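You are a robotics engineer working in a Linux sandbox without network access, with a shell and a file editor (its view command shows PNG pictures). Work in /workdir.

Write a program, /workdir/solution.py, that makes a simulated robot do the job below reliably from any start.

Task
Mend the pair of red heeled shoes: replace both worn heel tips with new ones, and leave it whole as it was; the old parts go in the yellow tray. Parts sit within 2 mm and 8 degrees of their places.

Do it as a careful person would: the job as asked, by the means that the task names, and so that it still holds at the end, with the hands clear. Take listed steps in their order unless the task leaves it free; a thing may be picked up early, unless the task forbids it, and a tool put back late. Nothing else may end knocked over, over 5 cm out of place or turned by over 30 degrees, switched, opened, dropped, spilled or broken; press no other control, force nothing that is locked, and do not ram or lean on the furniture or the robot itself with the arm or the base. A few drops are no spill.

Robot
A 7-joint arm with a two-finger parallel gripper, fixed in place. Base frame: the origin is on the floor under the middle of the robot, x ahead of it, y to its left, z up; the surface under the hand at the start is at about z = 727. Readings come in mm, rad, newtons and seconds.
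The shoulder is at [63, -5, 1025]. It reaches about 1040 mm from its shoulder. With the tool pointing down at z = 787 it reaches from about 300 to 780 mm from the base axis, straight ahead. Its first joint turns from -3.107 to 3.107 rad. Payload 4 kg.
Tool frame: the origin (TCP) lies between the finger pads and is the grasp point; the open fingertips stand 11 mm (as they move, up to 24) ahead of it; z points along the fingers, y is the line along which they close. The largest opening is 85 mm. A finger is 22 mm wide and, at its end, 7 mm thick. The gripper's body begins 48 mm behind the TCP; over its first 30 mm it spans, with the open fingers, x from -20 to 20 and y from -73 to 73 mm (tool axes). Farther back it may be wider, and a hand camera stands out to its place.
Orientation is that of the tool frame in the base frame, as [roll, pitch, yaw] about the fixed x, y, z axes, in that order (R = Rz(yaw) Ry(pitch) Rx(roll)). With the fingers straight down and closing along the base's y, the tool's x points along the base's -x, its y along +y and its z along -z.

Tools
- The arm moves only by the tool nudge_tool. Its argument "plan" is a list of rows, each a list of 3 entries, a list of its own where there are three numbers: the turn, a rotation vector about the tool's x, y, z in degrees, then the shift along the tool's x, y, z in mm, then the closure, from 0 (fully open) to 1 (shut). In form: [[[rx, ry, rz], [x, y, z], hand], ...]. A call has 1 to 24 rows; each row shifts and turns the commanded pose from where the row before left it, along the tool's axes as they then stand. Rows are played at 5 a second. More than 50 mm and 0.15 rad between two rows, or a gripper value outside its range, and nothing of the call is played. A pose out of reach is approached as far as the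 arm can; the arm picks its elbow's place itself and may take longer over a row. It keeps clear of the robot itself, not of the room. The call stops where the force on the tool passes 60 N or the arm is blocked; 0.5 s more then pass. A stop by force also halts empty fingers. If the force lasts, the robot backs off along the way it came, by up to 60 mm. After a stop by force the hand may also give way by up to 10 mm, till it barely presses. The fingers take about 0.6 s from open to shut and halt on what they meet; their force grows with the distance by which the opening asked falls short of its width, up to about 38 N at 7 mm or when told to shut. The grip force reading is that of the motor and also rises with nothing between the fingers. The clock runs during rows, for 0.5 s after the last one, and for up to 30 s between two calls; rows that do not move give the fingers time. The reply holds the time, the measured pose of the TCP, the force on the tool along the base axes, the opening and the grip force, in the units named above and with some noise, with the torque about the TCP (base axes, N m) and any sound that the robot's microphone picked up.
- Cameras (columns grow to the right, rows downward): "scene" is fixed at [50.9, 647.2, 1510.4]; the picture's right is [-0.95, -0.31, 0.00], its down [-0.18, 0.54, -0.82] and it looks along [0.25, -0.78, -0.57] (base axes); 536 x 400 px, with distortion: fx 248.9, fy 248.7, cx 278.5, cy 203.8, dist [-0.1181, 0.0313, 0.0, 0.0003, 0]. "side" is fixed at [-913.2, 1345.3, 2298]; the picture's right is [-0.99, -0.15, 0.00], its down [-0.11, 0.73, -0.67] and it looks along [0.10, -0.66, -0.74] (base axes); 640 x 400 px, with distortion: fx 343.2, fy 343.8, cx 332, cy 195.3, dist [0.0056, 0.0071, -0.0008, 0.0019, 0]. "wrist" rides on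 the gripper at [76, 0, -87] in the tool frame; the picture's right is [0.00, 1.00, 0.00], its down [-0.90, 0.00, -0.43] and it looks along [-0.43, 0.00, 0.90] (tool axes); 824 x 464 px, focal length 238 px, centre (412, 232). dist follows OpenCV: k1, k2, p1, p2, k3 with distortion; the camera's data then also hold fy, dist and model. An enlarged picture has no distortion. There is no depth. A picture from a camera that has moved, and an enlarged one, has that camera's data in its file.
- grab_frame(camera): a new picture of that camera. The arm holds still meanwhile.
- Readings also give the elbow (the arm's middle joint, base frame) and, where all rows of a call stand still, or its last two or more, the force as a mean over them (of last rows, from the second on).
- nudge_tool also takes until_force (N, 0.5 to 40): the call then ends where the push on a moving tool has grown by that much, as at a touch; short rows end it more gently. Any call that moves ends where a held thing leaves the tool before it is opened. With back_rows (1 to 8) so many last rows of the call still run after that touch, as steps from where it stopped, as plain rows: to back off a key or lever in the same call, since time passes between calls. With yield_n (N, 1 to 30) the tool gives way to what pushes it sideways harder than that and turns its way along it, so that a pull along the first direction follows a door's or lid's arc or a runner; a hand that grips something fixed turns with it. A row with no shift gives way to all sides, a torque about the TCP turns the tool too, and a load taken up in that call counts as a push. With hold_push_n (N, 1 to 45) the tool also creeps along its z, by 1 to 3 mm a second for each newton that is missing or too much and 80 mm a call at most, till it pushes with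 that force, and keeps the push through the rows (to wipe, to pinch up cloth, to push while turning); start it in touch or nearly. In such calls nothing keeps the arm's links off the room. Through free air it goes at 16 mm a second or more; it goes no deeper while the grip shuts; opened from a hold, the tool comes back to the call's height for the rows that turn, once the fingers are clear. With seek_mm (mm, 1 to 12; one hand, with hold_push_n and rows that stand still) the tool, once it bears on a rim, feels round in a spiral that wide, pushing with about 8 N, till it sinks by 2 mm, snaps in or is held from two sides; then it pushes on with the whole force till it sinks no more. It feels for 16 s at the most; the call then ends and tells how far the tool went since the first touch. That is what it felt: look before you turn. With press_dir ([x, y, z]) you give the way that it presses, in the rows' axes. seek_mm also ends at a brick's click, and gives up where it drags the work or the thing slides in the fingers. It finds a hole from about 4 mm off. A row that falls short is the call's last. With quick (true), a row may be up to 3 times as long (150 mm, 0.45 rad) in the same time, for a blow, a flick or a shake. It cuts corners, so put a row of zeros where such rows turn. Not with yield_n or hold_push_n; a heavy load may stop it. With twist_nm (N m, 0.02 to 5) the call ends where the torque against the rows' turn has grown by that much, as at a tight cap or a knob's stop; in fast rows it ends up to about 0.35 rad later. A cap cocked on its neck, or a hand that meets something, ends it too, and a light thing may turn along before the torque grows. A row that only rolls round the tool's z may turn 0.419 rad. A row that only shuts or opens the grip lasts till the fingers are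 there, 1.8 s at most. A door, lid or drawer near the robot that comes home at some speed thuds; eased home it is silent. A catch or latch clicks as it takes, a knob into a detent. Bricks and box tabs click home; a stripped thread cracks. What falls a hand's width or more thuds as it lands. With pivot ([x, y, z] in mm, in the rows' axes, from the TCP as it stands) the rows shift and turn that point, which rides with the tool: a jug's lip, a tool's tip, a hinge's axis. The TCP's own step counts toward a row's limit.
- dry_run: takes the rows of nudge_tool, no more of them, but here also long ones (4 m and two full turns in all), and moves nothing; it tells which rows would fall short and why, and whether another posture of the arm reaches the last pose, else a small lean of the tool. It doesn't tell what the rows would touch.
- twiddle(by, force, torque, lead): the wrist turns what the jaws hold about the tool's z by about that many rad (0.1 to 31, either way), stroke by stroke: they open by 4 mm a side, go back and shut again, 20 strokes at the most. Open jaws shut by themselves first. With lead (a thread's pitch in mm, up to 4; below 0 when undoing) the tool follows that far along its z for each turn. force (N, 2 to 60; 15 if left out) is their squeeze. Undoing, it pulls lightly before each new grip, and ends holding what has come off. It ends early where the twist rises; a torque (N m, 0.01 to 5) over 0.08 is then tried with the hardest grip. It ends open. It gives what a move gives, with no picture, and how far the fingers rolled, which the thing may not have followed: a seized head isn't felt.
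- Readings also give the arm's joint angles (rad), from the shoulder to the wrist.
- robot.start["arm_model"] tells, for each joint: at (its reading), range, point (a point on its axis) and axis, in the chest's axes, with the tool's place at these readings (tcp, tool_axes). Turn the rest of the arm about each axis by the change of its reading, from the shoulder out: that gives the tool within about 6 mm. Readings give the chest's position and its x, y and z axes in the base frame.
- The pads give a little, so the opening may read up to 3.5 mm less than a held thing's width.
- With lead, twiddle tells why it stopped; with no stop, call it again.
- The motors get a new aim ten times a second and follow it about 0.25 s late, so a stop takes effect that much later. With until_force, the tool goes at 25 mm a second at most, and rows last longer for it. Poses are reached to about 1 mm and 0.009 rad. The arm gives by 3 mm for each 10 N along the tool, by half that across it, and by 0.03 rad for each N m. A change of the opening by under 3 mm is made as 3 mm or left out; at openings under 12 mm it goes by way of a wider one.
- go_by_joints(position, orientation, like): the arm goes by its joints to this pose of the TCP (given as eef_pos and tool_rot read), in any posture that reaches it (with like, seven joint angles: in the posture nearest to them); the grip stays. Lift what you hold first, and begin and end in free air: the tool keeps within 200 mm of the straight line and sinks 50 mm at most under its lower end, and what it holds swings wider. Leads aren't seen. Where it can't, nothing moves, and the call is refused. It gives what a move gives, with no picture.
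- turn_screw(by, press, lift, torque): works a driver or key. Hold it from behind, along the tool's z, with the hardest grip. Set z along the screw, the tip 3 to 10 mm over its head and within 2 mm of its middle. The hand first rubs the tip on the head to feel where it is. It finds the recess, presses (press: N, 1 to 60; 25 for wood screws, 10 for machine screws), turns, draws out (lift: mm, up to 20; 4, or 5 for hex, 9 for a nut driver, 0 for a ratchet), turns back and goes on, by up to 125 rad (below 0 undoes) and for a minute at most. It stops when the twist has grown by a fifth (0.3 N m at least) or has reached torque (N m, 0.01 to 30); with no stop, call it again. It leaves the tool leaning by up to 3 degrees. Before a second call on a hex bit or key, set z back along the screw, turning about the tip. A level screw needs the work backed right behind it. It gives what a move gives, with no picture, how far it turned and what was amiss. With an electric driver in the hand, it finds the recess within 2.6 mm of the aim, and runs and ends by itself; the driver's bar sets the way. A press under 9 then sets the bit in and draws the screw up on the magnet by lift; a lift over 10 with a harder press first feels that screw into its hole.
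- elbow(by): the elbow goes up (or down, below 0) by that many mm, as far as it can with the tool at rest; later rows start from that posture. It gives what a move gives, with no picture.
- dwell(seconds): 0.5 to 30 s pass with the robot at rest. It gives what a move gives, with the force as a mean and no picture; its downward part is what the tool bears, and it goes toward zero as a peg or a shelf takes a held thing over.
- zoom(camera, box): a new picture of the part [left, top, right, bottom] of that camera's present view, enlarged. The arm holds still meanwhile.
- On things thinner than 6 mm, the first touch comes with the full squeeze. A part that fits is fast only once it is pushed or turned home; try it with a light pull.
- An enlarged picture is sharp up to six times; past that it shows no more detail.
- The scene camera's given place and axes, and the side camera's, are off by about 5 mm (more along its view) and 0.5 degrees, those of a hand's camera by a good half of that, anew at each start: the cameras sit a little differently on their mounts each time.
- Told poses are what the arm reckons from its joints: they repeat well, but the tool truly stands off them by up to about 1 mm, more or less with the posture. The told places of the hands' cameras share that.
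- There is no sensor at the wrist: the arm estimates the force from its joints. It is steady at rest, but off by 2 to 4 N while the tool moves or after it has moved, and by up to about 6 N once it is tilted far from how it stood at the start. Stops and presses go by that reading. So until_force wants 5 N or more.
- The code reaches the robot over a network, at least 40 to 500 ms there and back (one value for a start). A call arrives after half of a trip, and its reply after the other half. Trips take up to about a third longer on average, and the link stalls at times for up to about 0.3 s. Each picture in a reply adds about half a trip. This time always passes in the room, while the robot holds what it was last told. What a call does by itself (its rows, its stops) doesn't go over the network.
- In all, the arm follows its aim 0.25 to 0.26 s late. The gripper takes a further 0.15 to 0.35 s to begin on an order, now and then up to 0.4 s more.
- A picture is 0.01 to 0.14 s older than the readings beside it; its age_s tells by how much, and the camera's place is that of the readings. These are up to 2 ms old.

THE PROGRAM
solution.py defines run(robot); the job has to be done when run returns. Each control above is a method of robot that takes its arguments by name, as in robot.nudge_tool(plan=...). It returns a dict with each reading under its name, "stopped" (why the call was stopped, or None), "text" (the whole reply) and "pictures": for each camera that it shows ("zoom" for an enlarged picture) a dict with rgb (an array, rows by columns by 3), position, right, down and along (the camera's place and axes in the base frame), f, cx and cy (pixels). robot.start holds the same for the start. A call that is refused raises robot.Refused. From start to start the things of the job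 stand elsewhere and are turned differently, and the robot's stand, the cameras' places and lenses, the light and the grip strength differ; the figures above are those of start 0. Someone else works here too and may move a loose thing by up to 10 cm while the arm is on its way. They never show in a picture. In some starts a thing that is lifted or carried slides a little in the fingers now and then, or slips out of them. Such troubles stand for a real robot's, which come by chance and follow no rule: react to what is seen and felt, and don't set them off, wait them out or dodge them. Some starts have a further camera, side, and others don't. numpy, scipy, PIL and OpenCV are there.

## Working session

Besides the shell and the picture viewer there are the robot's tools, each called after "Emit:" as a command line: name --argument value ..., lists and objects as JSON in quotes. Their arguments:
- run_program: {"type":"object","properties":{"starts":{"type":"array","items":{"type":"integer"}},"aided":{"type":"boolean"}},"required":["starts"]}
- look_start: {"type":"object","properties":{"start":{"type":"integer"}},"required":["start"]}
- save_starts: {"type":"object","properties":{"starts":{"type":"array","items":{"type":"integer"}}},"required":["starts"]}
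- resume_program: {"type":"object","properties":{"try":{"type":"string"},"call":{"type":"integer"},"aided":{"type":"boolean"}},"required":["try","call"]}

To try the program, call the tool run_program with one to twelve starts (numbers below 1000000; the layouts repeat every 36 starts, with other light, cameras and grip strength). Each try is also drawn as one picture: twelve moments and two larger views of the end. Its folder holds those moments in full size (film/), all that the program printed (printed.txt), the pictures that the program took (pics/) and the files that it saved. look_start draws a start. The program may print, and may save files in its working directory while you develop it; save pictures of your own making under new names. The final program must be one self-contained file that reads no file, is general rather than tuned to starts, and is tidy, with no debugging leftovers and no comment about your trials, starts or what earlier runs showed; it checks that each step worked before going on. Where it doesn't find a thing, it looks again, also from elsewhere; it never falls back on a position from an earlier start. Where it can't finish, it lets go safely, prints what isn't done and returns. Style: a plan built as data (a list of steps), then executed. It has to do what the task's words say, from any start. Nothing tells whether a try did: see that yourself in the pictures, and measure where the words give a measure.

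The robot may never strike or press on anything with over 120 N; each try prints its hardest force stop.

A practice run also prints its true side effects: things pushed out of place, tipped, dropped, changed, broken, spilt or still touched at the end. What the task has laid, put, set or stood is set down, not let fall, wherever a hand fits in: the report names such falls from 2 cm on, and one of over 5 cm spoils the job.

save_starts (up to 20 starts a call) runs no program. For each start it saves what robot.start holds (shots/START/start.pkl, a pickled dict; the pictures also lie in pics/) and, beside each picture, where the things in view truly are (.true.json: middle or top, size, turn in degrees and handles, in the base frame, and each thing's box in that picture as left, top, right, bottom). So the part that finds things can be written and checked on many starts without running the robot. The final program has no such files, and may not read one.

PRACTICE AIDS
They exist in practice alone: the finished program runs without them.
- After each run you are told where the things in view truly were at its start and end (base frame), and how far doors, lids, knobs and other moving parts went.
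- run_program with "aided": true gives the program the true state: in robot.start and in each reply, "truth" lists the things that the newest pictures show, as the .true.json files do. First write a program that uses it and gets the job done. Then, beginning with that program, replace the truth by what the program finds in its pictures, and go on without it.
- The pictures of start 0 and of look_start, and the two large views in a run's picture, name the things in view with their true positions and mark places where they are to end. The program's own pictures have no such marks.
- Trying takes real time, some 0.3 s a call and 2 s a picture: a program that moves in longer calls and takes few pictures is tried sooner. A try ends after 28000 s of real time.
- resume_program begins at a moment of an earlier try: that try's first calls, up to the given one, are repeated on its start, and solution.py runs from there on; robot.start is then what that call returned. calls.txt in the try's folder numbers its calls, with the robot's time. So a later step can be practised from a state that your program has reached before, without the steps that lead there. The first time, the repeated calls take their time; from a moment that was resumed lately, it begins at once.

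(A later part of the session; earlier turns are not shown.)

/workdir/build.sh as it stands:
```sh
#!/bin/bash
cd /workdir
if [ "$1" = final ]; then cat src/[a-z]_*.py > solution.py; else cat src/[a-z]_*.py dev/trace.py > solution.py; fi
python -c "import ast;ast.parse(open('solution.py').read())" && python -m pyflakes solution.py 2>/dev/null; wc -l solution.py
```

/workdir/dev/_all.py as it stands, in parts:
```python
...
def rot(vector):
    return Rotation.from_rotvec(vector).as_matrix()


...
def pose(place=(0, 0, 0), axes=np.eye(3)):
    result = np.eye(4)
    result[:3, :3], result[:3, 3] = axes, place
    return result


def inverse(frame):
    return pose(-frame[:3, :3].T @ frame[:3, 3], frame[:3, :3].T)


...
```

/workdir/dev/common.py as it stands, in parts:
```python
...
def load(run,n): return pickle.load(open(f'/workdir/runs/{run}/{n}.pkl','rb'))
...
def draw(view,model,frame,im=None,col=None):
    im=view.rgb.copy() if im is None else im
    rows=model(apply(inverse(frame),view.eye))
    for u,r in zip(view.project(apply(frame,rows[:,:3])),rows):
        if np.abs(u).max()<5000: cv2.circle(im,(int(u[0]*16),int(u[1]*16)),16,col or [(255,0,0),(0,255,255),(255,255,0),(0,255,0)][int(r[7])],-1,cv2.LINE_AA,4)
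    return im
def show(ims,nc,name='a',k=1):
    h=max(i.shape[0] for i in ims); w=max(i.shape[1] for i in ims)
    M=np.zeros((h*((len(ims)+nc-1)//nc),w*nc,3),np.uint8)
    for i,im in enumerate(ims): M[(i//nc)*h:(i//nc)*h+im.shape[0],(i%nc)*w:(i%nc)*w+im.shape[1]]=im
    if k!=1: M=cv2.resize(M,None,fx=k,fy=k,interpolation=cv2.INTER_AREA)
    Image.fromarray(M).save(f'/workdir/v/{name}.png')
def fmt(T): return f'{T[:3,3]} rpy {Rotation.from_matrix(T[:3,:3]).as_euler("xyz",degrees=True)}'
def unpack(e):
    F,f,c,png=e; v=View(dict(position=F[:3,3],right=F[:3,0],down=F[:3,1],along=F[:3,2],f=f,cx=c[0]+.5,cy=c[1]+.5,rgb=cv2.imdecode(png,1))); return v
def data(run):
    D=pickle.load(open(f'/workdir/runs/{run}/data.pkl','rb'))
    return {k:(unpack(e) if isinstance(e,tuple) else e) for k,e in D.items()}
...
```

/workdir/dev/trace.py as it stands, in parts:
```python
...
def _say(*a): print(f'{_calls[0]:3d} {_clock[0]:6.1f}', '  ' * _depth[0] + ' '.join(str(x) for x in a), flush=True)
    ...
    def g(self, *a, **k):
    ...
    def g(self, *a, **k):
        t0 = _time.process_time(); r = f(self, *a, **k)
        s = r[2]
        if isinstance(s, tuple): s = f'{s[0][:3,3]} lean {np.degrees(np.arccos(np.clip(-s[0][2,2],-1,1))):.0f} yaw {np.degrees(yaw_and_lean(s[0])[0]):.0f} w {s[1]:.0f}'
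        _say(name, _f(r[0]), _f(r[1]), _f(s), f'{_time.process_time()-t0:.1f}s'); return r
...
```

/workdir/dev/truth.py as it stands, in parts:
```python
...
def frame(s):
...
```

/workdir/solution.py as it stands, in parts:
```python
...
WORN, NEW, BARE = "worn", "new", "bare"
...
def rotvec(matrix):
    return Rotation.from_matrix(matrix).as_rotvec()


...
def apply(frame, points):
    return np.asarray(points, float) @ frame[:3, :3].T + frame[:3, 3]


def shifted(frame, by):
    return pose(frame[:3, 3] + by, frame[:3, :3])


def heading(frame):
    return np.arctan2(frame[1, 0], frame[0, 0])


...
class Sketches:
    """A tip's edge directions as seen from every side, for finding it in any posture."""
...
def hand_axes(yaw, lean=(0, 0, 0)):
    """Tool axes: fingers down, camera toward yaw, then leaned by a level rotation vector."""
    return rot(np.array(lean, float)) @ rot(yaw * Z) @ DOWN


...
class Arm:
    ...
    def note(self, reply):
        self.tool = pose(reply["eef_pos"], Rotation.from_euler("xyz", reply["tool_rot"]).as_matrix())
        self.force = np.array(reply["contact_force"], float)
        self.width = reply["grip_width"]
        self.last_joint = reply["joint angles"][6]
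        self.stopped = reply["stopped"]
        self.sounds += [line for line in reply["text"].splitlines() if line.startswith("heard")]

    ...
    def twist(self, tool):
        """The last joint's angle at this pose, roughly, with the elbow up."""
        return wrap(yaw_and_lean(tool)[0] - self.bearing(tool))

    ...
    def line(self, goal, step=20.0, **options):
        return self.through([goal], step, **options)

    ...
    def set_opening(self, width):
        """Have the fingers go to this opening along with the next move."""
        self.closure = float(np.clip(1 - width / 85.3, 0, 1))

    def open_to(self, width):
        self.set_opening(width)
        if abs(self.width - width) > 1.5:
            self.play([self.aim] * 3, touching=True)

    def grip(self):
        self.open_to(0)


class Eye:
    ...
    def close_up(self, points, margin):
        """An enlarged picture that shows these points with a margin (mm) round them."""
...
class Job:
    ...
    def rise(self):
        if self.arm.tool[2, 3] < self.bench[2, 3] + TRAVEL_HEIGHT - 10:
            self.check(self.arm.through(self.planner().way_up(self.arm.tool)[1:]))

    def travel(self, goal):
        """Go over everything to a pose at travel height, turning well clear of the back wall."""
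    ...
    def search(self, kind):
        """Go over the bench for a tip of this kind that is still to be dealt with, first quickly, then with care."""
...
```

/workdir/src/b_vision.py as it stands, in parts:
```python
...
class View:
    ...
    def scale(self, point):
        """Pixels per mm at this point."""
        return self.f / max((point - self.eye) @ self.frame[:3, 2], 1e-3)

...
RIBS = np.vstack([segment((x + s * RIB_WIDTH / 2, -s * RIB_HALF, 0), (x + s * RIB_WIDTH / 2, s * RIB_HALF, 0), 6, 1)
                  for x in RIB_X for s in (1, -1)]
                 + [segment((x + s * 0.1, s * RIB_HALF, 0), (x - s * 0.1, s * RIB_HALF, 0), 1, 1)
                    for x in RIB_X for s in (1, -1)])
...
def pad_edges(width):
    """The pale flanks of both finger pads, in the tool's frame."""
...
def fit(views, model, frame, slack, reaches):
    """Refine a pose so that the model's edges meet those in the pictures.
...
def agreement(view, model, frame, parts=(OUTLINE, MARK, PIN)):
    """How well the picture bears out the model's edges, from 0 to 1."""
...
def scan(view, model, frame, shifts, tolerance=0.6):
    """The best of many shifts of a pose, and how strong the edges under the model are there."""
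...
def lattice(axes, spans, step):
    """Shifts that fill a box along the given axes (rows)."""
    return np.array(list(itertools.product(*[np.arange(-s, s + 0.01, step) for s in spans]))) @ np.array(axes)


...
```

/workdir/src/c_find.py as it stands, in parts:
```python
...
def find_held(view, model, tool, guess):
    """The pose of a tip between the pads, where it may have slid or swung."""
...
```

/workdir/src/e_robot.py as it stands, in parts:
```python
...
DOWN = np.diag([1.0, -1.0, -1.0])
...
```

```bash
cd /workdir; ls runs; cut -c1-190 runs/007_start0/printed.txt | head -150
```

```text
003_start0
004_start0
005_start0
006_start0
006_start10
006_start17
006_start30
007_start0
007_start2
 15   16.8   read_heel 1 view -> (worn, <[ -0.   51.9 149. ] [-0.  0.  0.]>)
 15   16.8   read_heel -1 view -> (worn, <[  0.  -51.9 150.6] [-0. -0. -0.]>)
 15   16.8 measure_shoes <[-0.  -1.  -0.1] [ 0.  0. -0.]> -> True
 15   16.8 pull_off 1
 15   16.8   grasp_to_seat 0.02 46.00 [ 0.   0.  15.9] lean 0 yaw 90 w 34 0.0s
 17   22.5   close_on worn <[ -0.   51.9 149. ] [-0.  0.  0.]> <[-494.9 -109.4 -710.8] [180.   0.  87.]> 34.00
 20   27.1     held [ 0.5  0.3 16.1] [  0.3  -0.  -90. ] w 34.1
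 21   31.0     ! None ['heard: pop'] F [-0.4 -0.5  0.4] w 34.1 <[  0.   52.2 210. ] [180.   0.  90.]> aim z -0.16
 21   31.0 put_in_tray
 23   34.3   locate_tray -> view
 23   34.3     tray <[  20. -200.    0.] [0. 0. 0.]>
 24   34.3       find_held moved (3.23, 0.10) agree 0.83 0.00
 24   34.3   measure_held -> True
 24   34.3     held [-0.3  0.3 19.2] [ -4.2   4.2 -90.2] w 34.1
 24   34.3   place_in_tray 0.00 46.10 <[  -9.7 -199.2   44.3] [180.   0.   0.]> 0.0s
 27   39.1   set_down <[  -9.7 -199.2   44.3] [180.   0.   0.]> 46.10
 33   48.3   locate_tray -> view
 33   48.3     tray <[  20. -200.    0.] [0. 0. 0.]>
 34   48.3       find_tip <[  -7.6 -200.8   20.8] [  0.  -2. -89.]> agree 0.96 tone 4.95
 34   48.3   examine worn [  -6. -202.   14.] -> Tip(worn,<[  -7.6 -200.8   20.8] [  0.  -2. -89.]>)
 34   48.3 count_in_tray -> 1
 34   48.3 pull_off -1
 34   48.3   grasp_to_seat 0.00 46.00 [ 3.   0.  15.9] lean 0 yaw 0 w 34 0.0s
 36   53.1   close_on worn <[  0.  -51.9 150.6] [-0. -0. -0.]> <[-491.9 -109.5 -710.8] [180.   0.  -3.]> 34.00
 39   57.7     held [-3.   0.5 16.4] [-0.1 -0.   0.3] w 34.1
 40   61.6     ! None ['heard: pop'] F [-0.3 -0.6  0. ] w 34.1 <[  3.5 -52.5 211.3] [180.   0.  -0.]> aim z 0.24
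 40   61.6 put_in_tray
 42   63.3   locate_tray -> view
 42   63.3     tray <[  20. -200.    0.] [0. 0. 0.]>
 43   63.3       find_held moved (12.25, 0.23) agree 0.87 0.00
 43   63.3   measure_held -> True
 43   63.3     held [-12.6   0.3  24. ] [  0.4 -13.4   0.2] w 34.1
 43   63.3   place_in_tray 0.00 46.10 <[  61.  -200.2   50.7] [180.   0.   0.]> 0.0s
 46   68.7   set_down <[  61.  -200.2   50.7] [180.   0.   0.]> 46.10
 52   78.3   locate_tray -> view
 52   78.3     tray <[  22. -200.    0.] [0. 0. 0.]>
 53   78.3       find_tip <[  58.8 -201.1   20.5] [-2. -1. -0.]> agree 0.96 tone 5.07
 53   78.3   examine worn [  60. -200.   14.] -> Tip(worn,<[  58.8 -201.1   20.5] [-2. -1. -0.]>)
 54   78.3       find_tip <[  -7.4 -201.3   12.2] [-180.   -4.  -90.]> agree 0.94 tone 5.04
 54   78.3   examine worn [  -6. -202.   14.] -> Tip(worn,<[  -7.4 -201.3   12.2] [-180.   -4.  -90.]>)
 54   78.3 count_in_tray -> 2
 54   78.3 search new
 57   83.5       find_tip <[ 87.7 209.   17.5] [-36.   0. -14.]> agree 0.89 tone 4.08
 57   83.5   examine new [ 88. 204.  14.] -> Tip(new,<[ 87.7 209.   17.5] [-36.   0. -14.]>)
 57   83.5   look_closely Tip(new,<[ 87.7 209.   17.5] [-36.   0. -14.]>)
 60   85.7         find_tip <[  8.1 256.8  19. ] [   0.    2. -140.]> agree 0.94 tone 4.30
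 60   85.7     examine new [ 18. 252.  14.] -> Tip(new,<[  8.1 256.8  19. ] [   0.    2. -140.]>)
 61   85.7         find_tip <[ 87.7 208.6  17.1] [-36.   0. -14.]> agree 0.94 tone 4.20
 61   85.7     examine new [ 87.7 209.   17.5] -> Tip(new,<[ 87.7 208.6  17.1] [-36.   0. -14.]>)
 61   85.7   look_closely -> Tip(new,<[ 87.7 208.6  17.1] [-36.   0. -14.]>)
 61   85.7 search -> Tip(new,<[ 87.7 208.6  17.1] [-36.   0. -14.]>)
 61   85.7 pick_up Tip(new,<[ 87.7 208.6  17.1] [-36.   0. -14.]>) fn
 61   85.7   grasp_to_seat 2.22 46.00 [-0.  -8.  15.2] lean 20 yaw -90 w 34 0.0s
 65   94.7       find_tip <[ 86.4 209.5  16.8] [-35.   1. -14.]> agree 0.89 tone 3.94
 65   94.7   examine new [ 87.1 206.1  13.5] -> Tip(new,<[ 86.4 209.5  16.8] [-35.   1. -14.]>)
 65   94.7   close_on new <[ 86.4 209.5  16.8] [-35.   1. -14.]> <[-495.3 -117.4 -711.4] [-180.   20.  -93.]> 34.00
 68   99.8     held [-2.3 -0.4 17.3] [-15.7 -15.5  88.7] w 32.9
 70  101.8       find_held moved (4.78, 0.04) agree 0.83 0.86
 70  101.8   measure_held -> True
 70  101.8     held [-5.5 -0.1 20.9] [-13.5 -14.3  89.3] w 32.9
 70  101.8 insert 1
 74  108.3   read_heel 1 -> (bare, <[ -0.6  52.2 148.2] [-0.  0.  0.]>)
 75  108.3       find_held moved (0.93, 0.00) agree 0.83 0.87
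 75  108.3   measure_held -> True
 75  108.3     held [-4.6  0.3 21. ] [-13.6 -14.3  89.2] w 32.9
 77  113.2   push_down 1 35
 78  114.6       ! None [] F [-0.1  0.9 11.4] w 34.1 <[  0.   40.7 175.6] [180.  18. -90.]> aim z -5.83
 79  115.9       ! None [] F [-1.4 -0.9 18.5] w 34.1 <[  0.2  40.8 175.6] [180.  18. -90.]> aim z -9.83
 80  117.2       ! None [] F [-2.9 -1.5 25.9] w 34.1 <[  0.5  40.9 175.5] [180.  18. -89.]> aim z -13.73
 81  118.6       ! None [] F [-4.9 -1.1 33.2] w 34.1 <[  1.   41.  175.3] [180.  19. -89.]> aim z -17.40
 82  119.7       ! None [] F [-4.3 -0.7 36.6] w 34.1 <[  1.2  41.  175.2] [180.  19. -89.]> aim z -18.98
 83  120.8       ! None [] F [-4.8 -1.  38.4] w 34.1 <[  1.3  41.  175.2] [-180.   19.  -89.]> aim z -20.48
 84  122.0       ! None [] F [-5.4 -1.2 40.2] w 34.1 <[  1.4  41.1 175.1] [-180.   19.  -89.]> aim z -21.88
 87  127.8 press_home 1
 92  140.6     ! stopped in row 9: the force on the tool changed by as much as was asked; the commanded pose now lies on the row's line, as far along as the tool got [] F [ 0.9 -1.4  2. ] w 
 92  140.6   push_down 1 44
 93  142.0       ! None [] F [-0.8 -2.1  8.5] w 0.0 <[ -0.1  51.4 184.5] [-180.    0.   90.]> aim z -4.00
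 94  143.3       ! None [] F [-2.4 -3.1 15.8] w 0.0 <[ -0.   51.5 184.4] [180.   0.  90.]> aim z -7.90
 95  144.6       ! None [] F [-4.2 -4.2 23.4] w 0.0 <[  0.1  51.7 184.4] [180.   0.  90.]> aim z -11.90
 96  146.0       ! None [] F [-6.  -5.  30.5] w 0.0 <[  0.2  51.8 184.4] [180.   0.  90.]> aim z -15.90
 97  147.3       ! None [] F [-5.5 -5.2 35.4] w 0.0 <[  0.6  52.1 184.4] [179.   0.  90.]> aim z -19.90
 98  148.6       ! None [] F [-7.3 -6.1 42.8] w 0.0 <[  0.7  52.3 184.4] [179.   0.  90.]> aim z -23.08
 99  149.8       ! None [] F [-7.6 -6.5 44.6] w 0.0 <[  0.9  52.4 184.4] [179.   0.  90.]> aim z -24.58
100  150.9       ! None [] F [-8.  -6.5 46.3] w 0.0 <[  1.1  52.5 184.4] [179.   0.  90.]> aim z -26.08
104  158.5 read_heel 1 -> (new, <[  1.5  48.9 160.4] [-0.  0.  0.]>)
Trying again: the new tip does not sit on the heel.
104  158.5 press_home 1
107  166.3     ! stopped in row 9: the force on the tool changed by as much as was asked; the commanded pose now lies on the row's line, as far along as the tool got [] F [0.  0.4 0.4] w 0.0
107  166.3   push_down 1 44
108  167.6       ! None [] F [-2.1  1.1  7.3] w 0.0 <[ -0.3  52.7 184.3] [180.  -0.  90.]> aim z -4.00
109  169.0       ! None [] F [-3.8  0.2 14.8] w 0.0 <[ -0.3  52.8 184.2] [180.   0.  90.]> aim z -7.90
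110  170.3       ! None [] F [-5.7 -0.5 22.2] w 0.0 <[ -0.2  52.8 184.2] [180.  -0.  90.]> aim z -11.90
111  171.6       ! None [] F [-7.  -1.4 27.5] w 0.0 <[ -0.   52.9 184.2] [180.   0.  90.]> aim z -15.90
112  173.0       ! None [] F [-8.7 -2.1 34.8] w 0.0 <[  0.1  53.  184.1] [179.   0.  90.]> aim z -19.80
113  174.1       ! None [] F [-8.2 -2.1 39.9] w 0.0 <[  0.1  53.  184.1] [179.   0.  90.]> aim z -22.68
114  175.2       ! None [] F [-9.  -2.5 43.4] w 0.0 <[  0.3  53.1 184.1] [179.   0.  90.]> aim z -24.18
115  176.3       ! None [] F [-9.5 -2.7 45.1] w 0.0 <[  0.4  52.9 184.1] [179.   0.  90.]> aim z -25.68
119  184.1 read_heel 1 -> (new, <[  2.6  49.2 159.3] [-0.  1.  1.]>)
Trying again: the new tip does not sit on the heel.
119  184.1 press_home 1
122  191.9     ! stopped in row 9: the force on the tool changed by as much as was asked; the commanded pose now lies on the row's line, as far along as the tool got [] F [ 1.1 -0.3  0.5] w 
122  191.9   push_down 1 44
123  193.2       ! None [] F [-0.8 -1.   7.2] w 0.0 <[ -0.1  52.1 184.3] [180.   0.  90.]> aim z -4.00
124  194.6       ! None [] F [-2.5 -1.8 14.5] w 0.0 <[  0.   52.1 184.2] [180.   0.  90.]> aim z -7.90
125  195.9       ! None [] F [-4.4 -2.9 22. ] w 0.0 <[  0.   52.2 184.2] [180.   0.  90.]> aim z -11.90
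126  197.2       ! None [] F [-4.4 -3.2 28.6] w 0.0 <[  0.1  52.3 184.2] [180.   0.  90.]> aim z -15.90
127  198.6       ! None [] F [-5.8 -3.7 34.2] w 0.0 <[  0.2  52.4 184.2] [179.   0.  90.]> aim z -19.90
128  199.9       ! None [] F [-7.2 -4.6 39.9] w 0.0 <[  0.6  52.7 184.2] [179.   0.  90.]> aim z -22.99
129  201.0       ! None [] F [-8.  -5.  43.3] w 0.0 <[  0.8  52.8 184.2] [179.   0.  90.]> aim z -24.49
130  202.2       ! None [] F [-8.8 -4.1 45.2] w 0.0 <[  1.   52.7 184.2] [179.   0.  90.]> aim z -25.99
134  209.8 read_heel 1 -> (new, <[ -0.8  49.5 160.8] [-0. -0.  0.]>)
Trying again: the new tip does not sit on the heel.
134  209.8 press_home 1
137  217.6     ! stopped in row 9: the force on the tool changed by as much as was asked; the commanded pose now lies on the row's line, as far along as the tool got [] F [0.3 0.5 0.9] w 0.0
137  217.6   push_down 1 44
138  218.9       ! None [] F [-1.5 -0.4  7.6] w 0.0 <[  0.2  51.7 184.3] [180.   0.  90.]> aim z -4.00
139  220.2       ! None [] F [-3.4 -1.4 15.1] w 0.0 <[  0.2  51.7 184.2] [180.   0.  90.]> aim z -7.90
140  221.6       ! None [] F [-5.3 -2.4 22.5] w 0.0 <[  0.3  51.9 184.2] [180.   0.  90.]> aim z -11.90
141  222.9       ! None [] F [-6.7 -2.8 28.1] w 0.0 <[  0.4  52.  184.2] [180.   0.  90.]> aim z -15.90
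142  224.2       ! None [] F [-6.9 -3.4 35.1] w 0.0 <[  0.5  52.1 184.2] [179.   0.  90.]> aim z -19.90
143  225.4       ! None [] F [-8.2 -4.1 40.6] w 0.0 <[  0.8  52.5 184.2] [179.   0.  90.]> aim z -22.84
144  226.5       ! None [] F [-9.2 -4.6 44.2] w 0.0 <[  0.9  52.6 184.2] [179.   0.  90.]> aim z -24.34
145  227.6       ! None [] F [-9.6 -4.9 46. ] w 0.0 <[  1.1  52.6 184.2] [179.   0.  90.]> aim z -25.84
149  235.2 read_heel 1 -> (new, <[ -0.5  50.5 155.6] [-0.  1.  0.]>)
Trying again: the new tip does not sit on the heel.
149  235.2 press_home 1
152  243.0     ! stopped in row 9: the force on the tool changed by as much as was asked; the commanded pose now lies on the row's line, as far along as the tool got [] F [ 0.5 -0.9  3.2] w 
152  243.0   push_down 1 44
153  244.4       ! None [] F [-1.  -1.7 10.2] w 0.0 <[ -0.2  52.3 184.5] [-180.    0.   90.]> aim z -4.00
154  245.7       ! None [] F [-2.8 -2.8 17.6] w 0.0 <[ -0.1  52.4 184.4] [180.   0.  90.]> aim z -7.90
155  247.0       ! None [] F [-4.7 -3.8 25.1] w 0.0 <[  0.   52.5 184.4] [180.   0.  90.]> aim z -11.90
156  248.4       ! None [] F [-6.2 -4.4 30.5] w 0.0 <[  0.1  52.6 184.4] [180.   0.  90.]> aim z -15.90
157  249.7       ! None [] F [-6.3 -4.9 37.6] w 0.0 <[  0.2  52.7 184.4] [179.   0.  90.]> aim z -19.90
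158  250.8       ! None [] F [-7.3 -5.6 43.2] w 0.0 <[  0.3  52.7 184.2] [179.   0.  90.]> aim z -22.58
159  251.9       ! None [] F [-8.2 -5.8 46.4] w 0.0 <[  0.5  52.8 184.2] [179.   0.  90.]> aim z -24.08
160  253.1       ! None [] F [-8.5 -6.  48.4] w 0.0 <[  0.8  53.  184.2] [179.   0.  90.]> aim z -25.58
164  260.7 read_heel 1 -> (new, <[  1.9  50.9 159.1] [-0.  0.  0.]>)
Trying again: the new tip does not sit on the heel.
164  260.7 press_home 1
167  268.5     ! stopped in row 9: the force on the tool changed by as much as was asked; the commanded pose now lies on the row's line, as far along as the tool got [] F [-0.4  0.6  1.4] w 
167  268.5   push_down 1 44
168  269.8       ! None [] F [-2.  -0.6  8.4] w 0.0 <[  0.2  52.  184.2] [180.  -0.  90.]> aim z -4.00
169  271.2       ! None [] F [-3.7 -1.7 15.8] w 0.0 <[  0.2  52.1 184.1] [180.   0.  90.]> aim z -7.90
170  272.5       ! None [] F [-5.4 -2.8 23.2] w 0.0 <[  0.3  52.2 184.1] [180.   0.  90.]> aim z -11.90
171  273.8       ! None [] F [-6.7 -3.4 28.6] w 0.0 <[  0.5  52.3 184.1] [180.   0.  90.]> aim z -15.90
172  275.1       ! None [] F [-6.6 -3.6 35.6] w 0.0 <[  0.6  52.4 184.1] [179.   0.  90.]> aim z -19.90
173  276.3       ! None [] F [-7.8 -4.5 40.9] w 0.0 <[  0.7  52.5 184. ] [179.   0.  90.]> aim z -22.74
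174  277.4       ! None [] F [-8.9 -5.  44.7] w 0.0 <[  0.9  52.4 184.1] [179.   0.  90.]> aim z -24.34
175  278.5       ! None [] F [-9.3 -5.3 46.6] w 0.0 <[  1.1  52.5 184.1] [179.   0.  90.]> aim z -25.84
179  286.1 read_heel 1 -> (worn, <[ -0.   51.9 149. ] [-0.  0.  0.]>)
```

```bash
cd /workdir/dev; cat >> common.py <<'E'
def rundata(run):
    D=pickle.load(open(f'/workdir/runs/{run}/data.pkl','rb')); V={}
    for k,e in D['views'].items():
        v=unpack(e[:4]); v.tool,v.width,v.args=e[4:]; V[k]=v
    D['views']=V; return D
def bright(im,g=.6): return (255*(im/255.)**g).astype('u1')
E
cat > t9.py <<'E'
from common import *
D=rundata('007_start0'); V=D['views']
ims=[]
for k,T,m in ((193,pose([0.2,-0.6,15.8],DOWN@rot(-np.pi/2*Z)),new_tip_edges),(43,pose([-3,.5,16.4],DOWN),worn_tip_edges)):
    v=V[k]; g=v.tool@T; f=find_held(v,m,v.tool,g)
    print(v.f, v.scale(g[:3,3]), fmt(inverse(v.tool)@f), agreement(v,m,g),agreement(v,m,f))
    ims+=[draw(v,m,g,bright(v.rgb))[:,130:700],draw(v,m,f,bright(v.rgb))[:,130:700]]
show(ims,2)
E
python t9.py
```

```text
822.0 6.983445447522576 [-2.43  0.69 19.11] rpy [175.55   0.27  90.05] 0.262149437605061 0.8155014667403168
831.8 6.919429082186526 [-12.62   0.32  24.03] rpy [-179.5    13.39    0.  ] 0.40386908273893646 0.8582021048818055
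```

View /workdir/v/a.png

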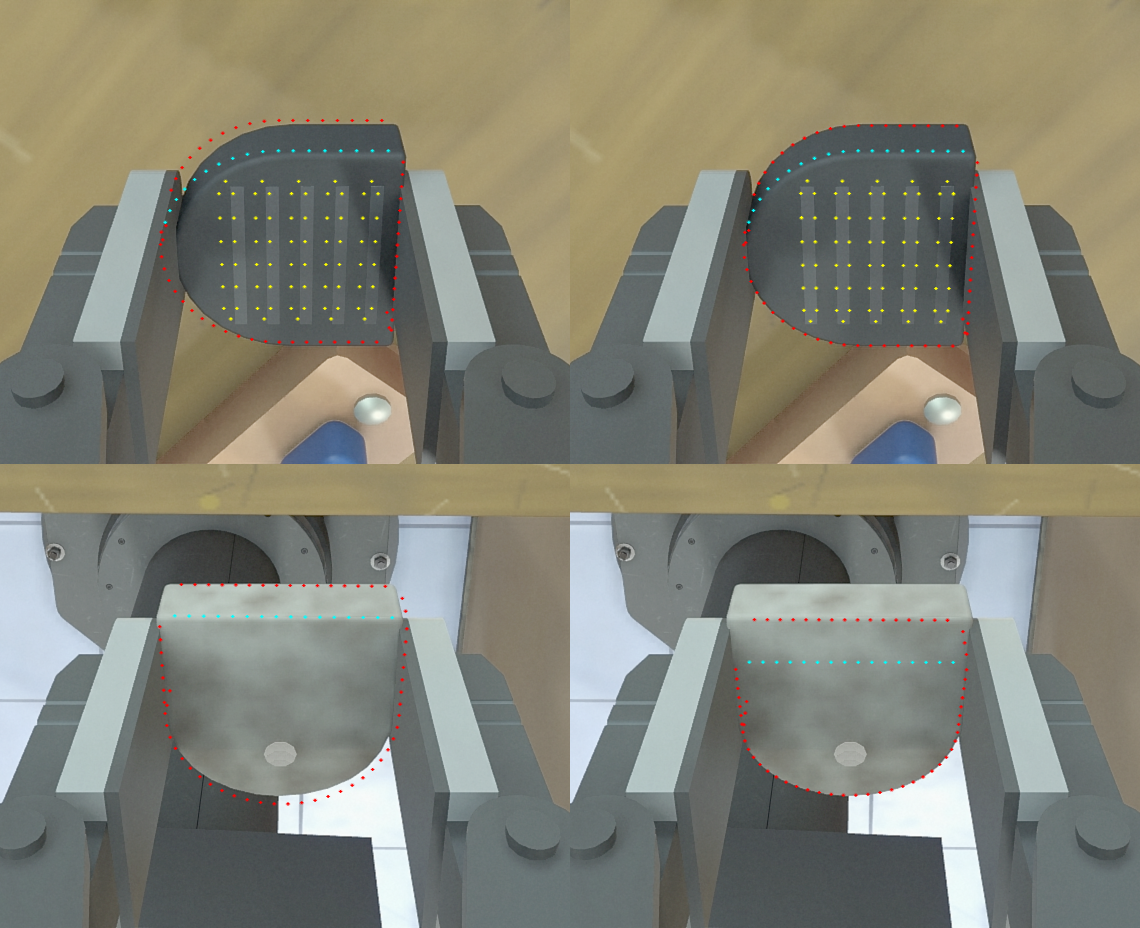

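```bash
cd /workdir/dev; cat > t9.py <<'E'
from common import *
D=rundata('007_start0'); V=D['views']
print(list(V)[:12], D['bench'])
for k in list(V)[:3]: print(k,V[k].width,V[k].f,fmt(inverse(V[k].tool)@V[k].frame))
ims=[]
k0=list(V)[0]; V[k0].frame=V[k0].tool@inverse(V[193].tool)@V[193].frame; V[k0].eye=V[k0].frame[:3,3]
for k,w in ((k0,V[k0].width),(188,V[188].width),(193,34),(43,35)):
    v=V[k]; m=lambda e: pad_edges(w)
    print(k,v.width,v.f,v.centre,fmt(inverse(v.tool)@v.frame))
    ims+=[draw(v,m,v.tool,bright(v.rgb))]
show(ims,2,k=.9)
E
python t9.py
```

```text
[4, 5, 6, 8, 9, 11, 12, 14, 15, 23, 24, 27] [[  1.    -0.06   0.   487.7 ]
 [  0.06   1.     0.   137.78]
 [  0.     0.     1.   726.67]
 [  0.     0.     0.     1.  ]]
4 56.1 839.6 [ 75.99  -1.32 -85.92] rpy [-25.61   0.03  89.73]
5 56.1 238.4 [ 73.43  -0.08 -79.83] rpy [-25.63   0.07  89.69]
6 56.1 1434.0 [ 73.39  -0.08 -79.74] rpy [-25.64   0.07  89.68]
4 56.1 839.6 [404.5  43.1] [ 73.07   0.71 -79.9 ] rpy [-25.41   0.14  89.9 ]
188 45.6 737.5 [416.1 200.6] [ 73.1    0.55 -79.99] rpy [-25.39   0.19  89.88]
193 32.9 822.0 [420.1  79.8] [ 73.07   0.71 -79.9 ] rpy [-25.41   0.14  89.9 ]
43 34.1 831.8 [413.2  62.3] [ 73.64  -0.36 -80.2 ] rpy [-25.55   0.13  89.37]
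```

View /workdir/v/a.png

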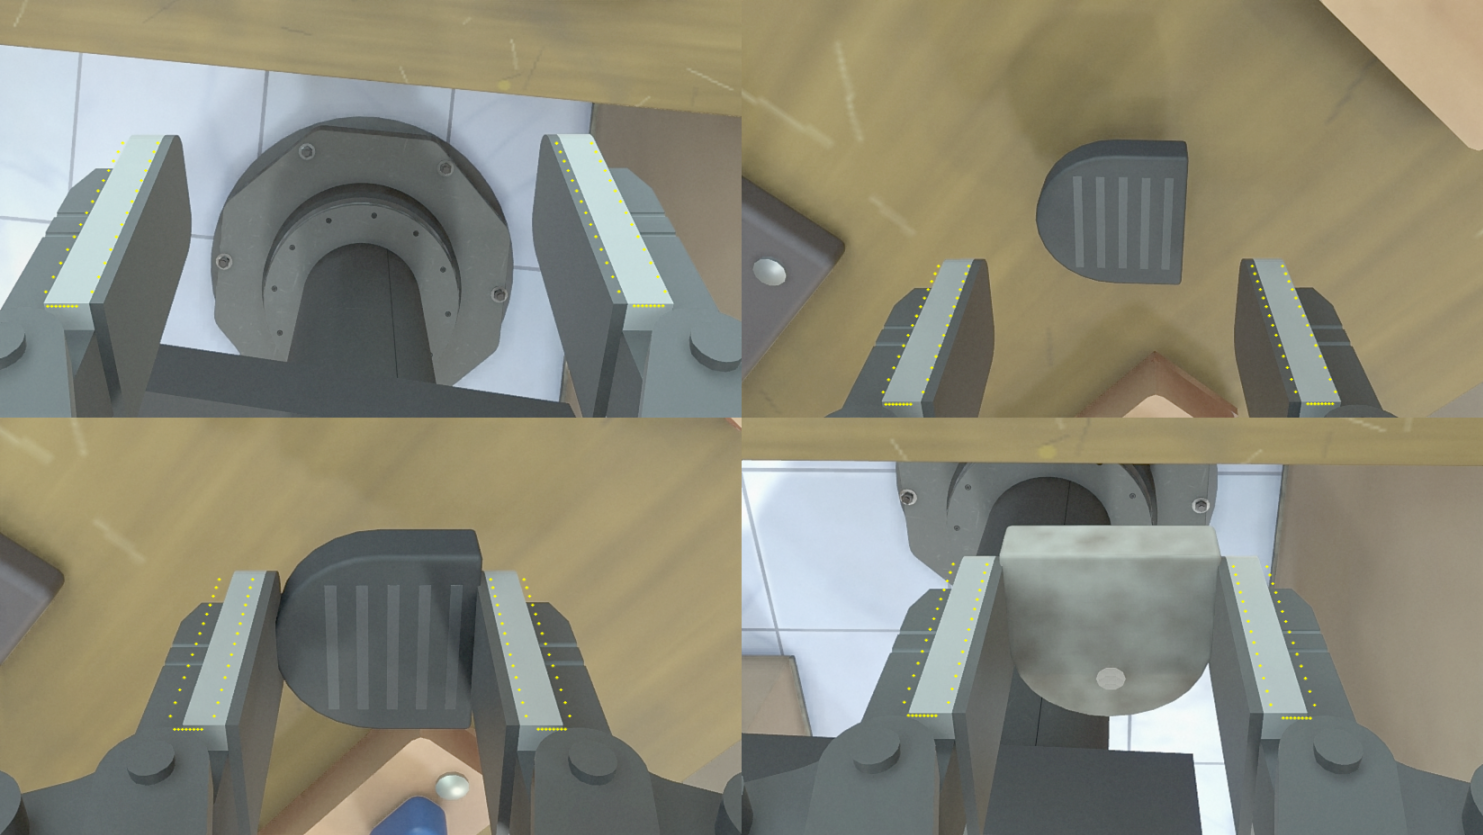

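```bash
cd /workdir; cat > dev/exp2.py <<'E'
def _exp(self):
    tip = self.search(NEW)
    for t in self.loose:
        if t.frame[2, 2] > tip.frame[2, 2]: tip = t
    T = tip.frame; arm = self.arm
    up = pose(T[:3, 3], rot(heading(T) * Z))
    G = [up @ pose((0, 0, 15.9), hand_axes(q * np.pi / 2)) for q in range(4)]
    G.sort(key=lambda g: abs(arm.twist(g)))
    arm.set_opening(56)
    def shot(n):
        v = self.eye.close_up(apply(T, Sketches.MIDDLE), 32); a = arm.tool
        r = arm.robot.dwell(seconds=0.5); arm.note(r)
        _say('shot', n, _calls[0] - 1, 'settle', (inverse(a) @ arm.tool)[:3, 3].round(2), np.degrees(rotvec(a[:3, :3].T @ arm.tool[:3, :3])).round(2), 'cam', str((inverse(arm.tool) @ v.frame)[:3, 3].round(2).tolist()), arm.width)
    for g in G[:3][::-1]:
        self.travel(shifted(g, 180 * Z)); shot('far')
        for h in (100, 40):
            arm.line(shifted(g, h * Z)); shot(h)
    arm.line(shifted(g, 18 * Z)); shot(18)
    arm.line(g, 5); shot(0)
    arm.open_to(40); shot('w40')
    arm.open_to(32); shot('w32')
    arm.grip(); shot('grip')
    arm.line(shifted(g, 10 * Z)); T = shifted(T, 10 * Z); shot('lift')
    arm.line(shifted(g, 100 * Z)); T = shifted(T, 90 * Z); shot('lift')
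    arm.line(shifted(g, 1 * Z)); arm.open_to(50); self.rise()
PLAN = [PLAN[0], ('exp', _exp, ())]
E
cat >> dev/trace.py <<'E'
PLAN = [(n, getattr(Job, s.__name__), a) for n, s, a in PLAN]
E
./build.sh; cat dev/exp2.py >> solution.py
```

```text
1521 solution.py
```

Emit:
run_program --starts '[0,3]'

```text
start 0: the program ran to its end; ended at 96 s after 76 calls; force stops 0; side effects: none; picture: runs/008_start0/film.png
truly, at the start (base frame, mm): black heel tip middle [481.0, 397.0, 737.0], turned -137.0 degrees; black heel tip middle [561.0, 347.0, 736.0], turned -11.0 degrees; worn heel tip middle [490.0, 86.0, 867.0], turned 3.0 degrees; worn heel tip middle [485.0, 190.0, 867.0], turned 3.0 degrees; scrap top [520.0, -60.0, 731.0], turned -87.0 degrees; blue centre cleat middle [416.0, 452.0, 745.0], turned -87.0 degrees; short orange stud middle [414.0, 498.0, 747.0], turned -87.0 degrees; short orange stud middle [411.0, 544.0, 747.0], turned -87.0 degrees
truly, at the end (base frame, mm): black heel tip middle [483.0, 396.0, 737.0], turned -136.0 degrees; black heel tip middle [561.0, 347.0, 736.0], turned -11.0 degrees; worn heel tip middle [490.0, 86.0, 867.0], turned 3.0 degrees; worn heel tip middle [485.0, 190.0, 867.0], turned 3.0 degrees; scrap top [520.0, -60.0, 731.0], turned -87.0 degrees; blue centre cleat middle [416.0, 452.0, 745.0], turned -87.0 degrees; short orange stud middle [414.0, 498.0, 747.0], turned -87.0 degrees; short orange stud middle [411.0, 544.0, 747.0], turned -87.0 degrees; short orange stud middle [409.0, 590.0, 747.0], turned -87.0 degrees; short orange stud middle [407.0, 636.0, 747.0], turned -87.0 degrees
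   16.8 bench [487.7 137.8 726.7] 3.3 (<[  0.   52.  149.2] [ 0.  0. -0.]>, <[  0.  -52.  150.4] [-0. -0. -0.]>) {1: 'worn', -1: 'worn'} pale 5.089353561401367 mount [ 1.5 -0.1  6.7]
 15   16.8 search new
 18   20.0       find_tip <[ 87.6 208.8  17.5] [-36.   0. -14.]> agree 0.89 tone 4.11
 18   20.0   examine new [ 88. 204.  14.] -> Tip(new,<[ 87.6 208.8  17.5] [-36.   0. -14.]>)
 18   20.0   look_closely Tip(new,<[ 87.6 208.8  17.5] [-36.   0. -14.]>)
 21   22.2         find_tip <[  8.2 256.7  18.7] [   0.    1. -140.]> agree 0.94 tone 4.28
 21   22.2     examine new [ 16. 252.  14.] -> Tip(new,<[  8.2 256.7  18.7] [   0.    1. -140.]>)
 22   22.2         find_tip <[ 87.8 208.6  17.1] [-36.   0. -14.]> agree 0.94 tone 4.06
 22   22.2     examine new [ 87.6 208.8  17.5] -> Tip(new,<[ 87.8 208.6  17.1] [-36.   0. -14.]>)
 22   22.2   look_closely -> Tip(new,<[ 87.8 208.6  17.1] [-36.   0. -14.]>)
 22   22.2 search -> Tip(new,<[ 87.8 208.6  17.1] [-36.   0. -14.]>)
 25   29.9 shot far 24 settle [-0.2  0.4 -0.5] [-0.1  0.   0.2] cam [73.18, 0.53, -79.57] 56.1
 28   33.0 shot 100 27 settle [-0.1  0.  -0.2] [-0.   0.1 -0. ] cam [72.76, 0.54, -79.57] 56.1
 31   36.1 shot 40 30 settle [ 0.3 -0.1 -0.3] [0. 0. 0.] cam [73.14, 0.44, -80.44] 56.1
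 36   47.1 shot far 35 settle [ 0.1 -0.2 -0.4] [ 0.1  0.  -0.1] cam [73.34, 0.56, -79.6] 56.1
 39   50.5 shot 100 38 settle [-0.  -0.1 -0.8] [0.1 0.  0. ] cam [73.27, 0.53, -79.4] 56.1
 42   53.4 shot 40 41 settle [-0.2 -0.2 -0.7] [0.1 0.  0. ] cam [73.28, 0.81, -79.6] 56.1
 46   61.2 shot far 45 settle [ 0.1 -0.1 -0.4] [ 0.1 -0.1  0.2] cam [73.31, 0.51, -80.38] 56.1
 49   64.4 shot 100 48 settle [-0.1  0.1 -0.7] [ 0.1 -0.  -0. ] cam [73.09, 0.44, -79.78] 56.1
 52   67.3 shot 40 51 settle [-0.3  0.1  0. ] [ 0.1 -0.   0.1] cam [72.88, 0.37, -79.48] 56.1
 55   70.0 shot 18 54 settle [ 0.1 -0.  -0.5] [-0.   0.  -0.1] cam [72.74, 0.38, -79.78] 56.1
 58   73.2 shot 0 57 settle [ 0.1 -0.1 -0.5] [-0.   0.1 -0. ] cam [72.97, 0.76, -79.42] 56.1
 61   76.5 shot w40 60 settle [0. 0. 0.] [0. 0. 0.] cam [72.96, 0.75, -80.07] 40.0
 64   80.3 shot w32 63 settle [0. 0. 0.] [0. 0. 0.] cam [72.96, 0.75, -80.07] 33.5
 67   83.7 shot grip 66 settle [0. 0. 0.] [0. 0. 0.] cam [73.17, 0.68, -80.57] 32.9
 70   86.2 shot lift 69 settle [0.2 0.1 0.1] [0. 0. 0.] cam [73.17, 0.82, -80.17] 32.9
 73   89.7 shot lift 72 settle [-0.1  0.1  0.3] [0.  0.1 0. ] cam [73.45, 0.71, -80.4] 32.9
Both heels have new tips, and the worn ones are in the yellow tray.

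start 3: the program ran to its end; ended at 83 s after 75 calls; force stops 0; side effects: none; picture: runs/008_start3/film.png
truly, at the start (base frame, mm): black heel tip middle [564.0, 191.0, 749.0], turned -35.0 degrees; black heel tip middle [488.0, -30.0, 749.0], turned 34.0 degrees; worn heel tip middle [551.0, -122.0, 878.0], turned -6.0 degrees; worn heel tip middle [561.0, -19.0, 878.0], turned -6.0 degrees; scrap top [559.0, -272.0, 743.0], turned -96.0 degrees; blue centre cleat middle [531.0, 251.0, 757.0], turned -96.0 degrees; short orange stud middle [536.0, 296.0, 759.0], turned -96.0 degrees; short orange stud middle [540.0, 342.0, 759.0], turned -96.0 degrees; short orange stud middle [544.0, 388.0, 759.0], turned -96.0 degrees; short orange stud middle [549.0, 434.0, 759.0], turned -96.0 degrees
truly, at the end (base frame, mm): black heel tip middle [564.0, 191.0, 749.0], turned -36.0 degrees; black heel tip middle [488.0, -30.0, 749.0], turned 34.0 degrees; worn heel tip middle [551.0, -122.0, 878.0], turned -6.0 degrees; worn heel tip middle [561.0, -19.0, 878.0], turned -6.0 degrees; scrap top [559.0, -272.0, 743.0], turned -96.0 degrees; blue centre cleat middle [531.0, 251.0, 757.0], turned -96.0 degrees; short orange stud middle [536.0, 296.0, 759.0], turned -96.0 degrees; short orange stud middle [540.0, 342.0, 759.0], turned -96.0 degrees; short orange stud middle [544.0, 388.0, 759.0], turned -96.0 degrees; short orange stud middle [549.0, 434.0, 759.0], turned -96.0 degrees
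l 1 view -> (worn, <[ -0.   51.9 150.1] [0. 0. 0.]>)
 15   14.6     read_heel -1 view -> (worn, <[  0.  -51.9 149.5] [-0.  0. -0.]>)
 15   14.6   measure_shoes <[-0.8  1.8  0.1] [ 0.  0. -0.]> -> True
 15   14.6 bench [556.7 -70.5 739.5] -5.7 (<[ -0.   51.9 150.1] [0. 0. 0.]>, <[  0.  -51.9 149.5] [-0.  0. -0.]>) {1: 'worn', -1: 'worn'} pale 4.8833513259887695 mount [ 1.3  3.6 -6. ]
 15   14.6 search new
 18   17.1       find_tip <[-18.4 262.5  19. ] [  2.   1. -30.]> agree 0.96 tone 4.17
 18   17.1   examine new [-10. 258.  14.] -> Tip(new,<[-18.4 262.5  19. ] [  2.   1. -30.]>)
 18   17.1   look_closely Tip(new,<[-18.4 262.5  19. ] [  2.   1. -30.]>)
 21   18.9         find_tip <[-18.1 262.   20.3] [  1.   5. -30.]> agree 0.95 tone 4.27
 21   18.9     examine new [-18.4 262.5  19. ] -> Tip(new,<[-18.1 262.   20.3] [  1.   5. -30.]>)
 21   18.9   look_closely -> Tip(new,<[-18.1 262.   20.3] [  1.   5. -30.]>)
 21   18.9 search -> Tip(new,<[-18.1 262.   20.3] [  1.   5. -30.]>)
 24   25.5 shot far 23 settle [ 0.   0.  -0.3] [ 0.  -0.   0.2] cam [74.92, 0.35, -92.79] 56.1
 27   28.3 shot 100 26 settle [ 0.2 -0.2 -0.1] [-0.1 -0.  -0. ] cam [75.2, 0.4, -92.89] 56.1
 30   30.9 shot 40 29 settle [-0.2  0.  -0.9] [-0.1 -0.1  0. ] cam [75.61, 0.22, -92.68] 56.1
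 35   41.0 shot far 34 settle [0.1 0.2 0.4] [-0.  -0.1 -0.1] cam [75.23, 0.4, -93.63] 56.1
 38   43.9 shot 100 37 settle [0. 0. 0.] [0. 0. 0.] cam [74.96, 0.35, -93.23] 56.4
 41   46.5 shot 40 40 settle [ 0.1 -0.1 -0.3] [ 0.1 -0.   0. ] cam [75.18, 0.31, -92.84] 56.1
 45   53.6 shot far 44 settle [ 0.3 -0.3 -0.1] [-0.  -0.   0.1] cam [75.06, 0.5, -93.09] 56.1
 48   56.4 shot 100 47 settle [ 0.3 -0.1 -0.5] [0. 0. 0.] cam [75.15, 0.44, -92.59] 56.4
 51   59.0 shot 40 50 settle [-0.3 -0.  -0.4] [0. 0. 0.] cam [75.31, 0.32, -92.49] 56.1
 54   61.2 shot 18 53 settle [ 0.  -0.  -0.2] [0. 0. 0.] cam [75.21, 0.63, -92.73] 56.4
 57   63.8 shot 0 56 settle [-0.2  0.6 -0.4] [0. 0. 0.] cam [75.23, 0.48, -92.88] 56.1
 60   66.6 shot w40 59 settle [0.  0.  0.1] [0. 0. 0.] cam [75.26, 0.7, -93.38] 39.9
 63   70.1 shot w32 62 settle [0. 0. 0.] [0. 0. 0.] cam [75.26, 0.69, -93.28] 33.6
 66   72.7 shot grip 65 settle [-0.1 -0.1  0. ] [0. 0. 0.] cam [75.31, 0.41, -92.98] 32.7
 69   74.7 shot lift 68 settle [ 0.1 -0.1 -0.2] [-0.  -0.  -0.1] cam [75.28, 0.58, -92.98] 32.7
 72   77.4 shot lift 71 settle [-0.1 -0.1 -0.1] [0. 0. 0.] cam [75.6, 0.84, -92.98] 32.7
Both heels have new tips, and the worn ones are in the yellow tray.
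```

```bash
cd /workdir/dev; cat > t9.py <<'E'
from common import *
for run,T0,ks in (('008_start0',pose((8,257,19.5),rot(np.radians(-140)*Z)),(24,27,30,35,38,41,45,48,51,54,57,60,63,66,69,72)),('008_start3',pose((-18,262,20),rot(np.radians(-30)*Z)),(23,26,29,34,37,40,44,47,50,53,56,59,62,65,68,71))):
    D=rundata(run); V=D['views']; B=D['bench']; T=B@T0
    for n,k in enumerate(ks):
        v=V[k]; g=shifted(T,Z*{14:10,15:100}.get(n,0))
        _,g=scan(v,new_tip_edges,g,lattice(np.eye(3),(3,3,3),1.))
        out=[]
        for m in (new_tip_edges,lambda e:RIBS,plate_edges):
            f=fit([v],m,g,(5,5,5,.2,.2,.2) if m is new_tip_edges else (5,5,5,.001,.001,.1),(1.5,1,1,.7,.5,.5)); 
            if m is new_tip_edges: g=f
            out.append((inverse(B)@f)[:3,3])
        print(k,f'range {np.linalg.norm(v.eye-g[:3,3]):.0f} w {v.width}',fmt(inverse(B)@g),f'{agreement(v,new_tip_edges,g):.2f}','ribs',out[1],'plate',out[2])
E
python t9.py
```

```text
24 range 285 w 56.1 [  8.25 259.22  18.09] rpy [  -0.41    1.45 -139.59] 0.95 ribs [  8.02 259.46  19.63] plate [  8.35 259.18  17.57]
27 range 208 w 56.1 [  8.15 258.66  18.97] rpy [  -0.32    1.59 -139.56] 0.95 ribs [  7.95 258.86  20.05] plate [  8.28 258.58  18.37]
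30 range 154 w 56.1 [  7.83 258.59  19.32] rpy [   0.13    1.74 -139.47] 0.93 ribs [  7.56 258.87  20.43] plate [  7.95 258.5   18.84]
35 range 286 w 56.1 [  7.34 256.45  18.6 ] rpy [   0.05    0.55 -139.5 ] 0.96 ribs [  7.45 256.29  19.53] plate [  7.28 256.61  17.84]
38 range 208 w 56.1 [  7.42 257.17  19.25] rpy [   0.84   -0.18 -139.46] 0.95 ribs [  7.48 257.07  19.79] plate [  7.37 257.4   18.51]
41 range 155 w 56.1 [  7.21 257.62  19.49] rpy [   0.35   -0.16 -139.51] 0.93 ribs [  7.25 257.54  20.03] plate [  7.18 257.83  19.01]
45 range 284 w 56.1 [  9.06 257.64  20.29] rpy [   0.6     1.4  -139.53] 0.92 ribs [  9.27 257.8   21.37] plate [  8.91 257.52  18.93]
48 range 207 w 56.1 [  8.49 257.84  20.18] rpy [   0.16    1.68 -139.53] 0.92 ribs [  8.79 258.09  21.34] plate [  8.44 257.81  19.52]
51 range 153 w 56.4 [  7.99 257.86  19.82] rpy [   0.43    1.17 -139.47] 0.90 ribs [  8.38 258.2   20.87] plate [  8.09 257.95  19.64]
54 range 134 w 56.1 [  7.69 258.2   19.81] rpy [   0.18    1.6  -139.55] 0.89 ribs [  8.47 258.94  21.62] plate [  7.84 258.32  19.88]
57 range 119 w 56.1 [  7.61 257.96  19.97] rpy [   0.39    1.49 -139.49] 0.87 ribs [  8.51 258.89  21.78] plate [  7.75 258.08  20.02]
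60 range 119 w 40.0 [  7.68 258.05  20.07] rpy [   0.54    1.72 -139.43] 0.86 ribs [  8.73 259.18  22.23] plate [  7.74 258.16  20.11]
63 range 121 w 33.5 [  8.08 256.31  18.73] rpy [  -0.61    0.91 -138.47] 0.83 ribs [  9.39 257.24  21.01] plate [  8.21 256.48  18.88]
66 range 123 w 32.9 [  7.26 255.72  17.45] rpy [  -0.26   -0.09 -138.14] 0.71 ribs [  9.05 256.72  20.27] plate [  7.95 255.97  18.12]
69 range 118 w 32.9 [  9.87 256.71  31.42] rpy [   0.86    2.39 -137.27] 0.76 ribs [ 11.19 257.66  33.67] plate [  9.83 256.63  31.21]
72 range 123 w 32.9 [  7.48 255.85 117.38] rpy [   0.26   -0.2  -138.54] 0.72 ribs [  9.32 256.91 120.3 ] plate [  8.37 256.2  118.3 ]
23 range 299 w 56.1 [-19.2  260.99  20.05] rpy [ -0.59   0.68 -29.92] 0.89 ribs [-19.31 261.05  20.58] plate [-18.97 260.83  17.85]
26 range 223 w 56.1 [-18.85 260.98  19.82] rpy [ -0.09   0.18 -29.81] 0.88 ribs [-18.98 261.08  20.3 ] plate [-18.71 260.87  18.24]
29 range 168 w 56.1 [-18.5  260.96  19.97] rpy [ -0.41   0.53 -29.87] 0.89 ribs [-18.75 261.13  20.63] plate [-18.51 260.95  19.3 ]
34 range 300 w 56.1 [-18.33 261.99  18.63] rpy [  1.08   0.9  -30.  ] 0.96 ribs [-18.17 261.89  19.42] plate [-18.47 262.07  17.81]
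37 range 224 w 56.1 [-18.94 261.88  19.09] rpy [  0.55   0.39 -29.94] 0.96 ribs [-18.75 261.75  19.78] plate [-19.06 261.95  18.57]
40 range 168 w 56.4 [-19.17 261.61  19.39] rpy [  0.76   0.12 -30.01] 0.96 ribs [-18.86 261.42  20.17] plate [-19.26 261.66  19.11]
44 range 301 w 56.1 [-19.43 261.91  18.61] rpy [  0.67   0.93 -29.87] 0.94 ribs [-19.26 262.18  20.15] plate [-19.59 261.75  17.63]
47 range 224 w 56.4 [-19.06 261.3   18.85] rpy [  0.49   1.22 -29.8 ] 0.94 ribs [-18.86 261.62  20.17] plate [-19.23 261.19  18.2 ]
50 range 168 w 56.1 [-19.02 260.91  19.01] rpy [  0.36   1.16 -29.82] 0.92 ribs [-18.78 261.28  20.2 ] plate [-19.21 260.76  18.38]
53 range 149 w 56.1 [-18.59 260.84  19.73] rpy [  1.11  -0.06 -29.8 ] 0.91 ribs [-18.55 260.89  20.15] plate [-18.96 260.58  18.9 ]
56 range 134 w 56.1 [-18.77 260.34  19.26] rpy [  0.1    0.8  -29.81] 0.91 ribs [-18.49 260.76  20.44] plate [-18.95 260.23  18.87]
59 range 135 w 39.9 [-18.82 260.5   19.3 ] rpy [  0.03   0.72 -29.78] 0.91 ribs [-18.58 260.86  20.35] plate [-19.07 260.3   18.72]
62 range 135 w 33.6 [-18.68 260.09  18.75] rpy [ -0.32  -0.31 -29.72] 0.88 ribs [-18.69 260.06  19.28] plate [-19.17 259.65  17.8 ]
65 range 138 w 32.7 [-19.37 259.12  16.36] rpy [ -2.21  -1.01 -29.76] 0.80 ribs [-19.76 258.44  15.99] plate [-19.33 259.22  16.52]
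68 range 138 w 32.7 [-19.29 259.27  26.23] rpy [ -2.37  -0.88 -29.83] 0.80 ribs [-19.7  258.57  25.89] plate [-19.15 259.44  26.54]
71 range 138 w 32.7 [-19.05 259.01 116.1 ] rpy [ -2.23  -1.11 -29.65] 0.81 ribs [-19.42 258.38 115.69] plate [-19.01 259.08 116.23]
```

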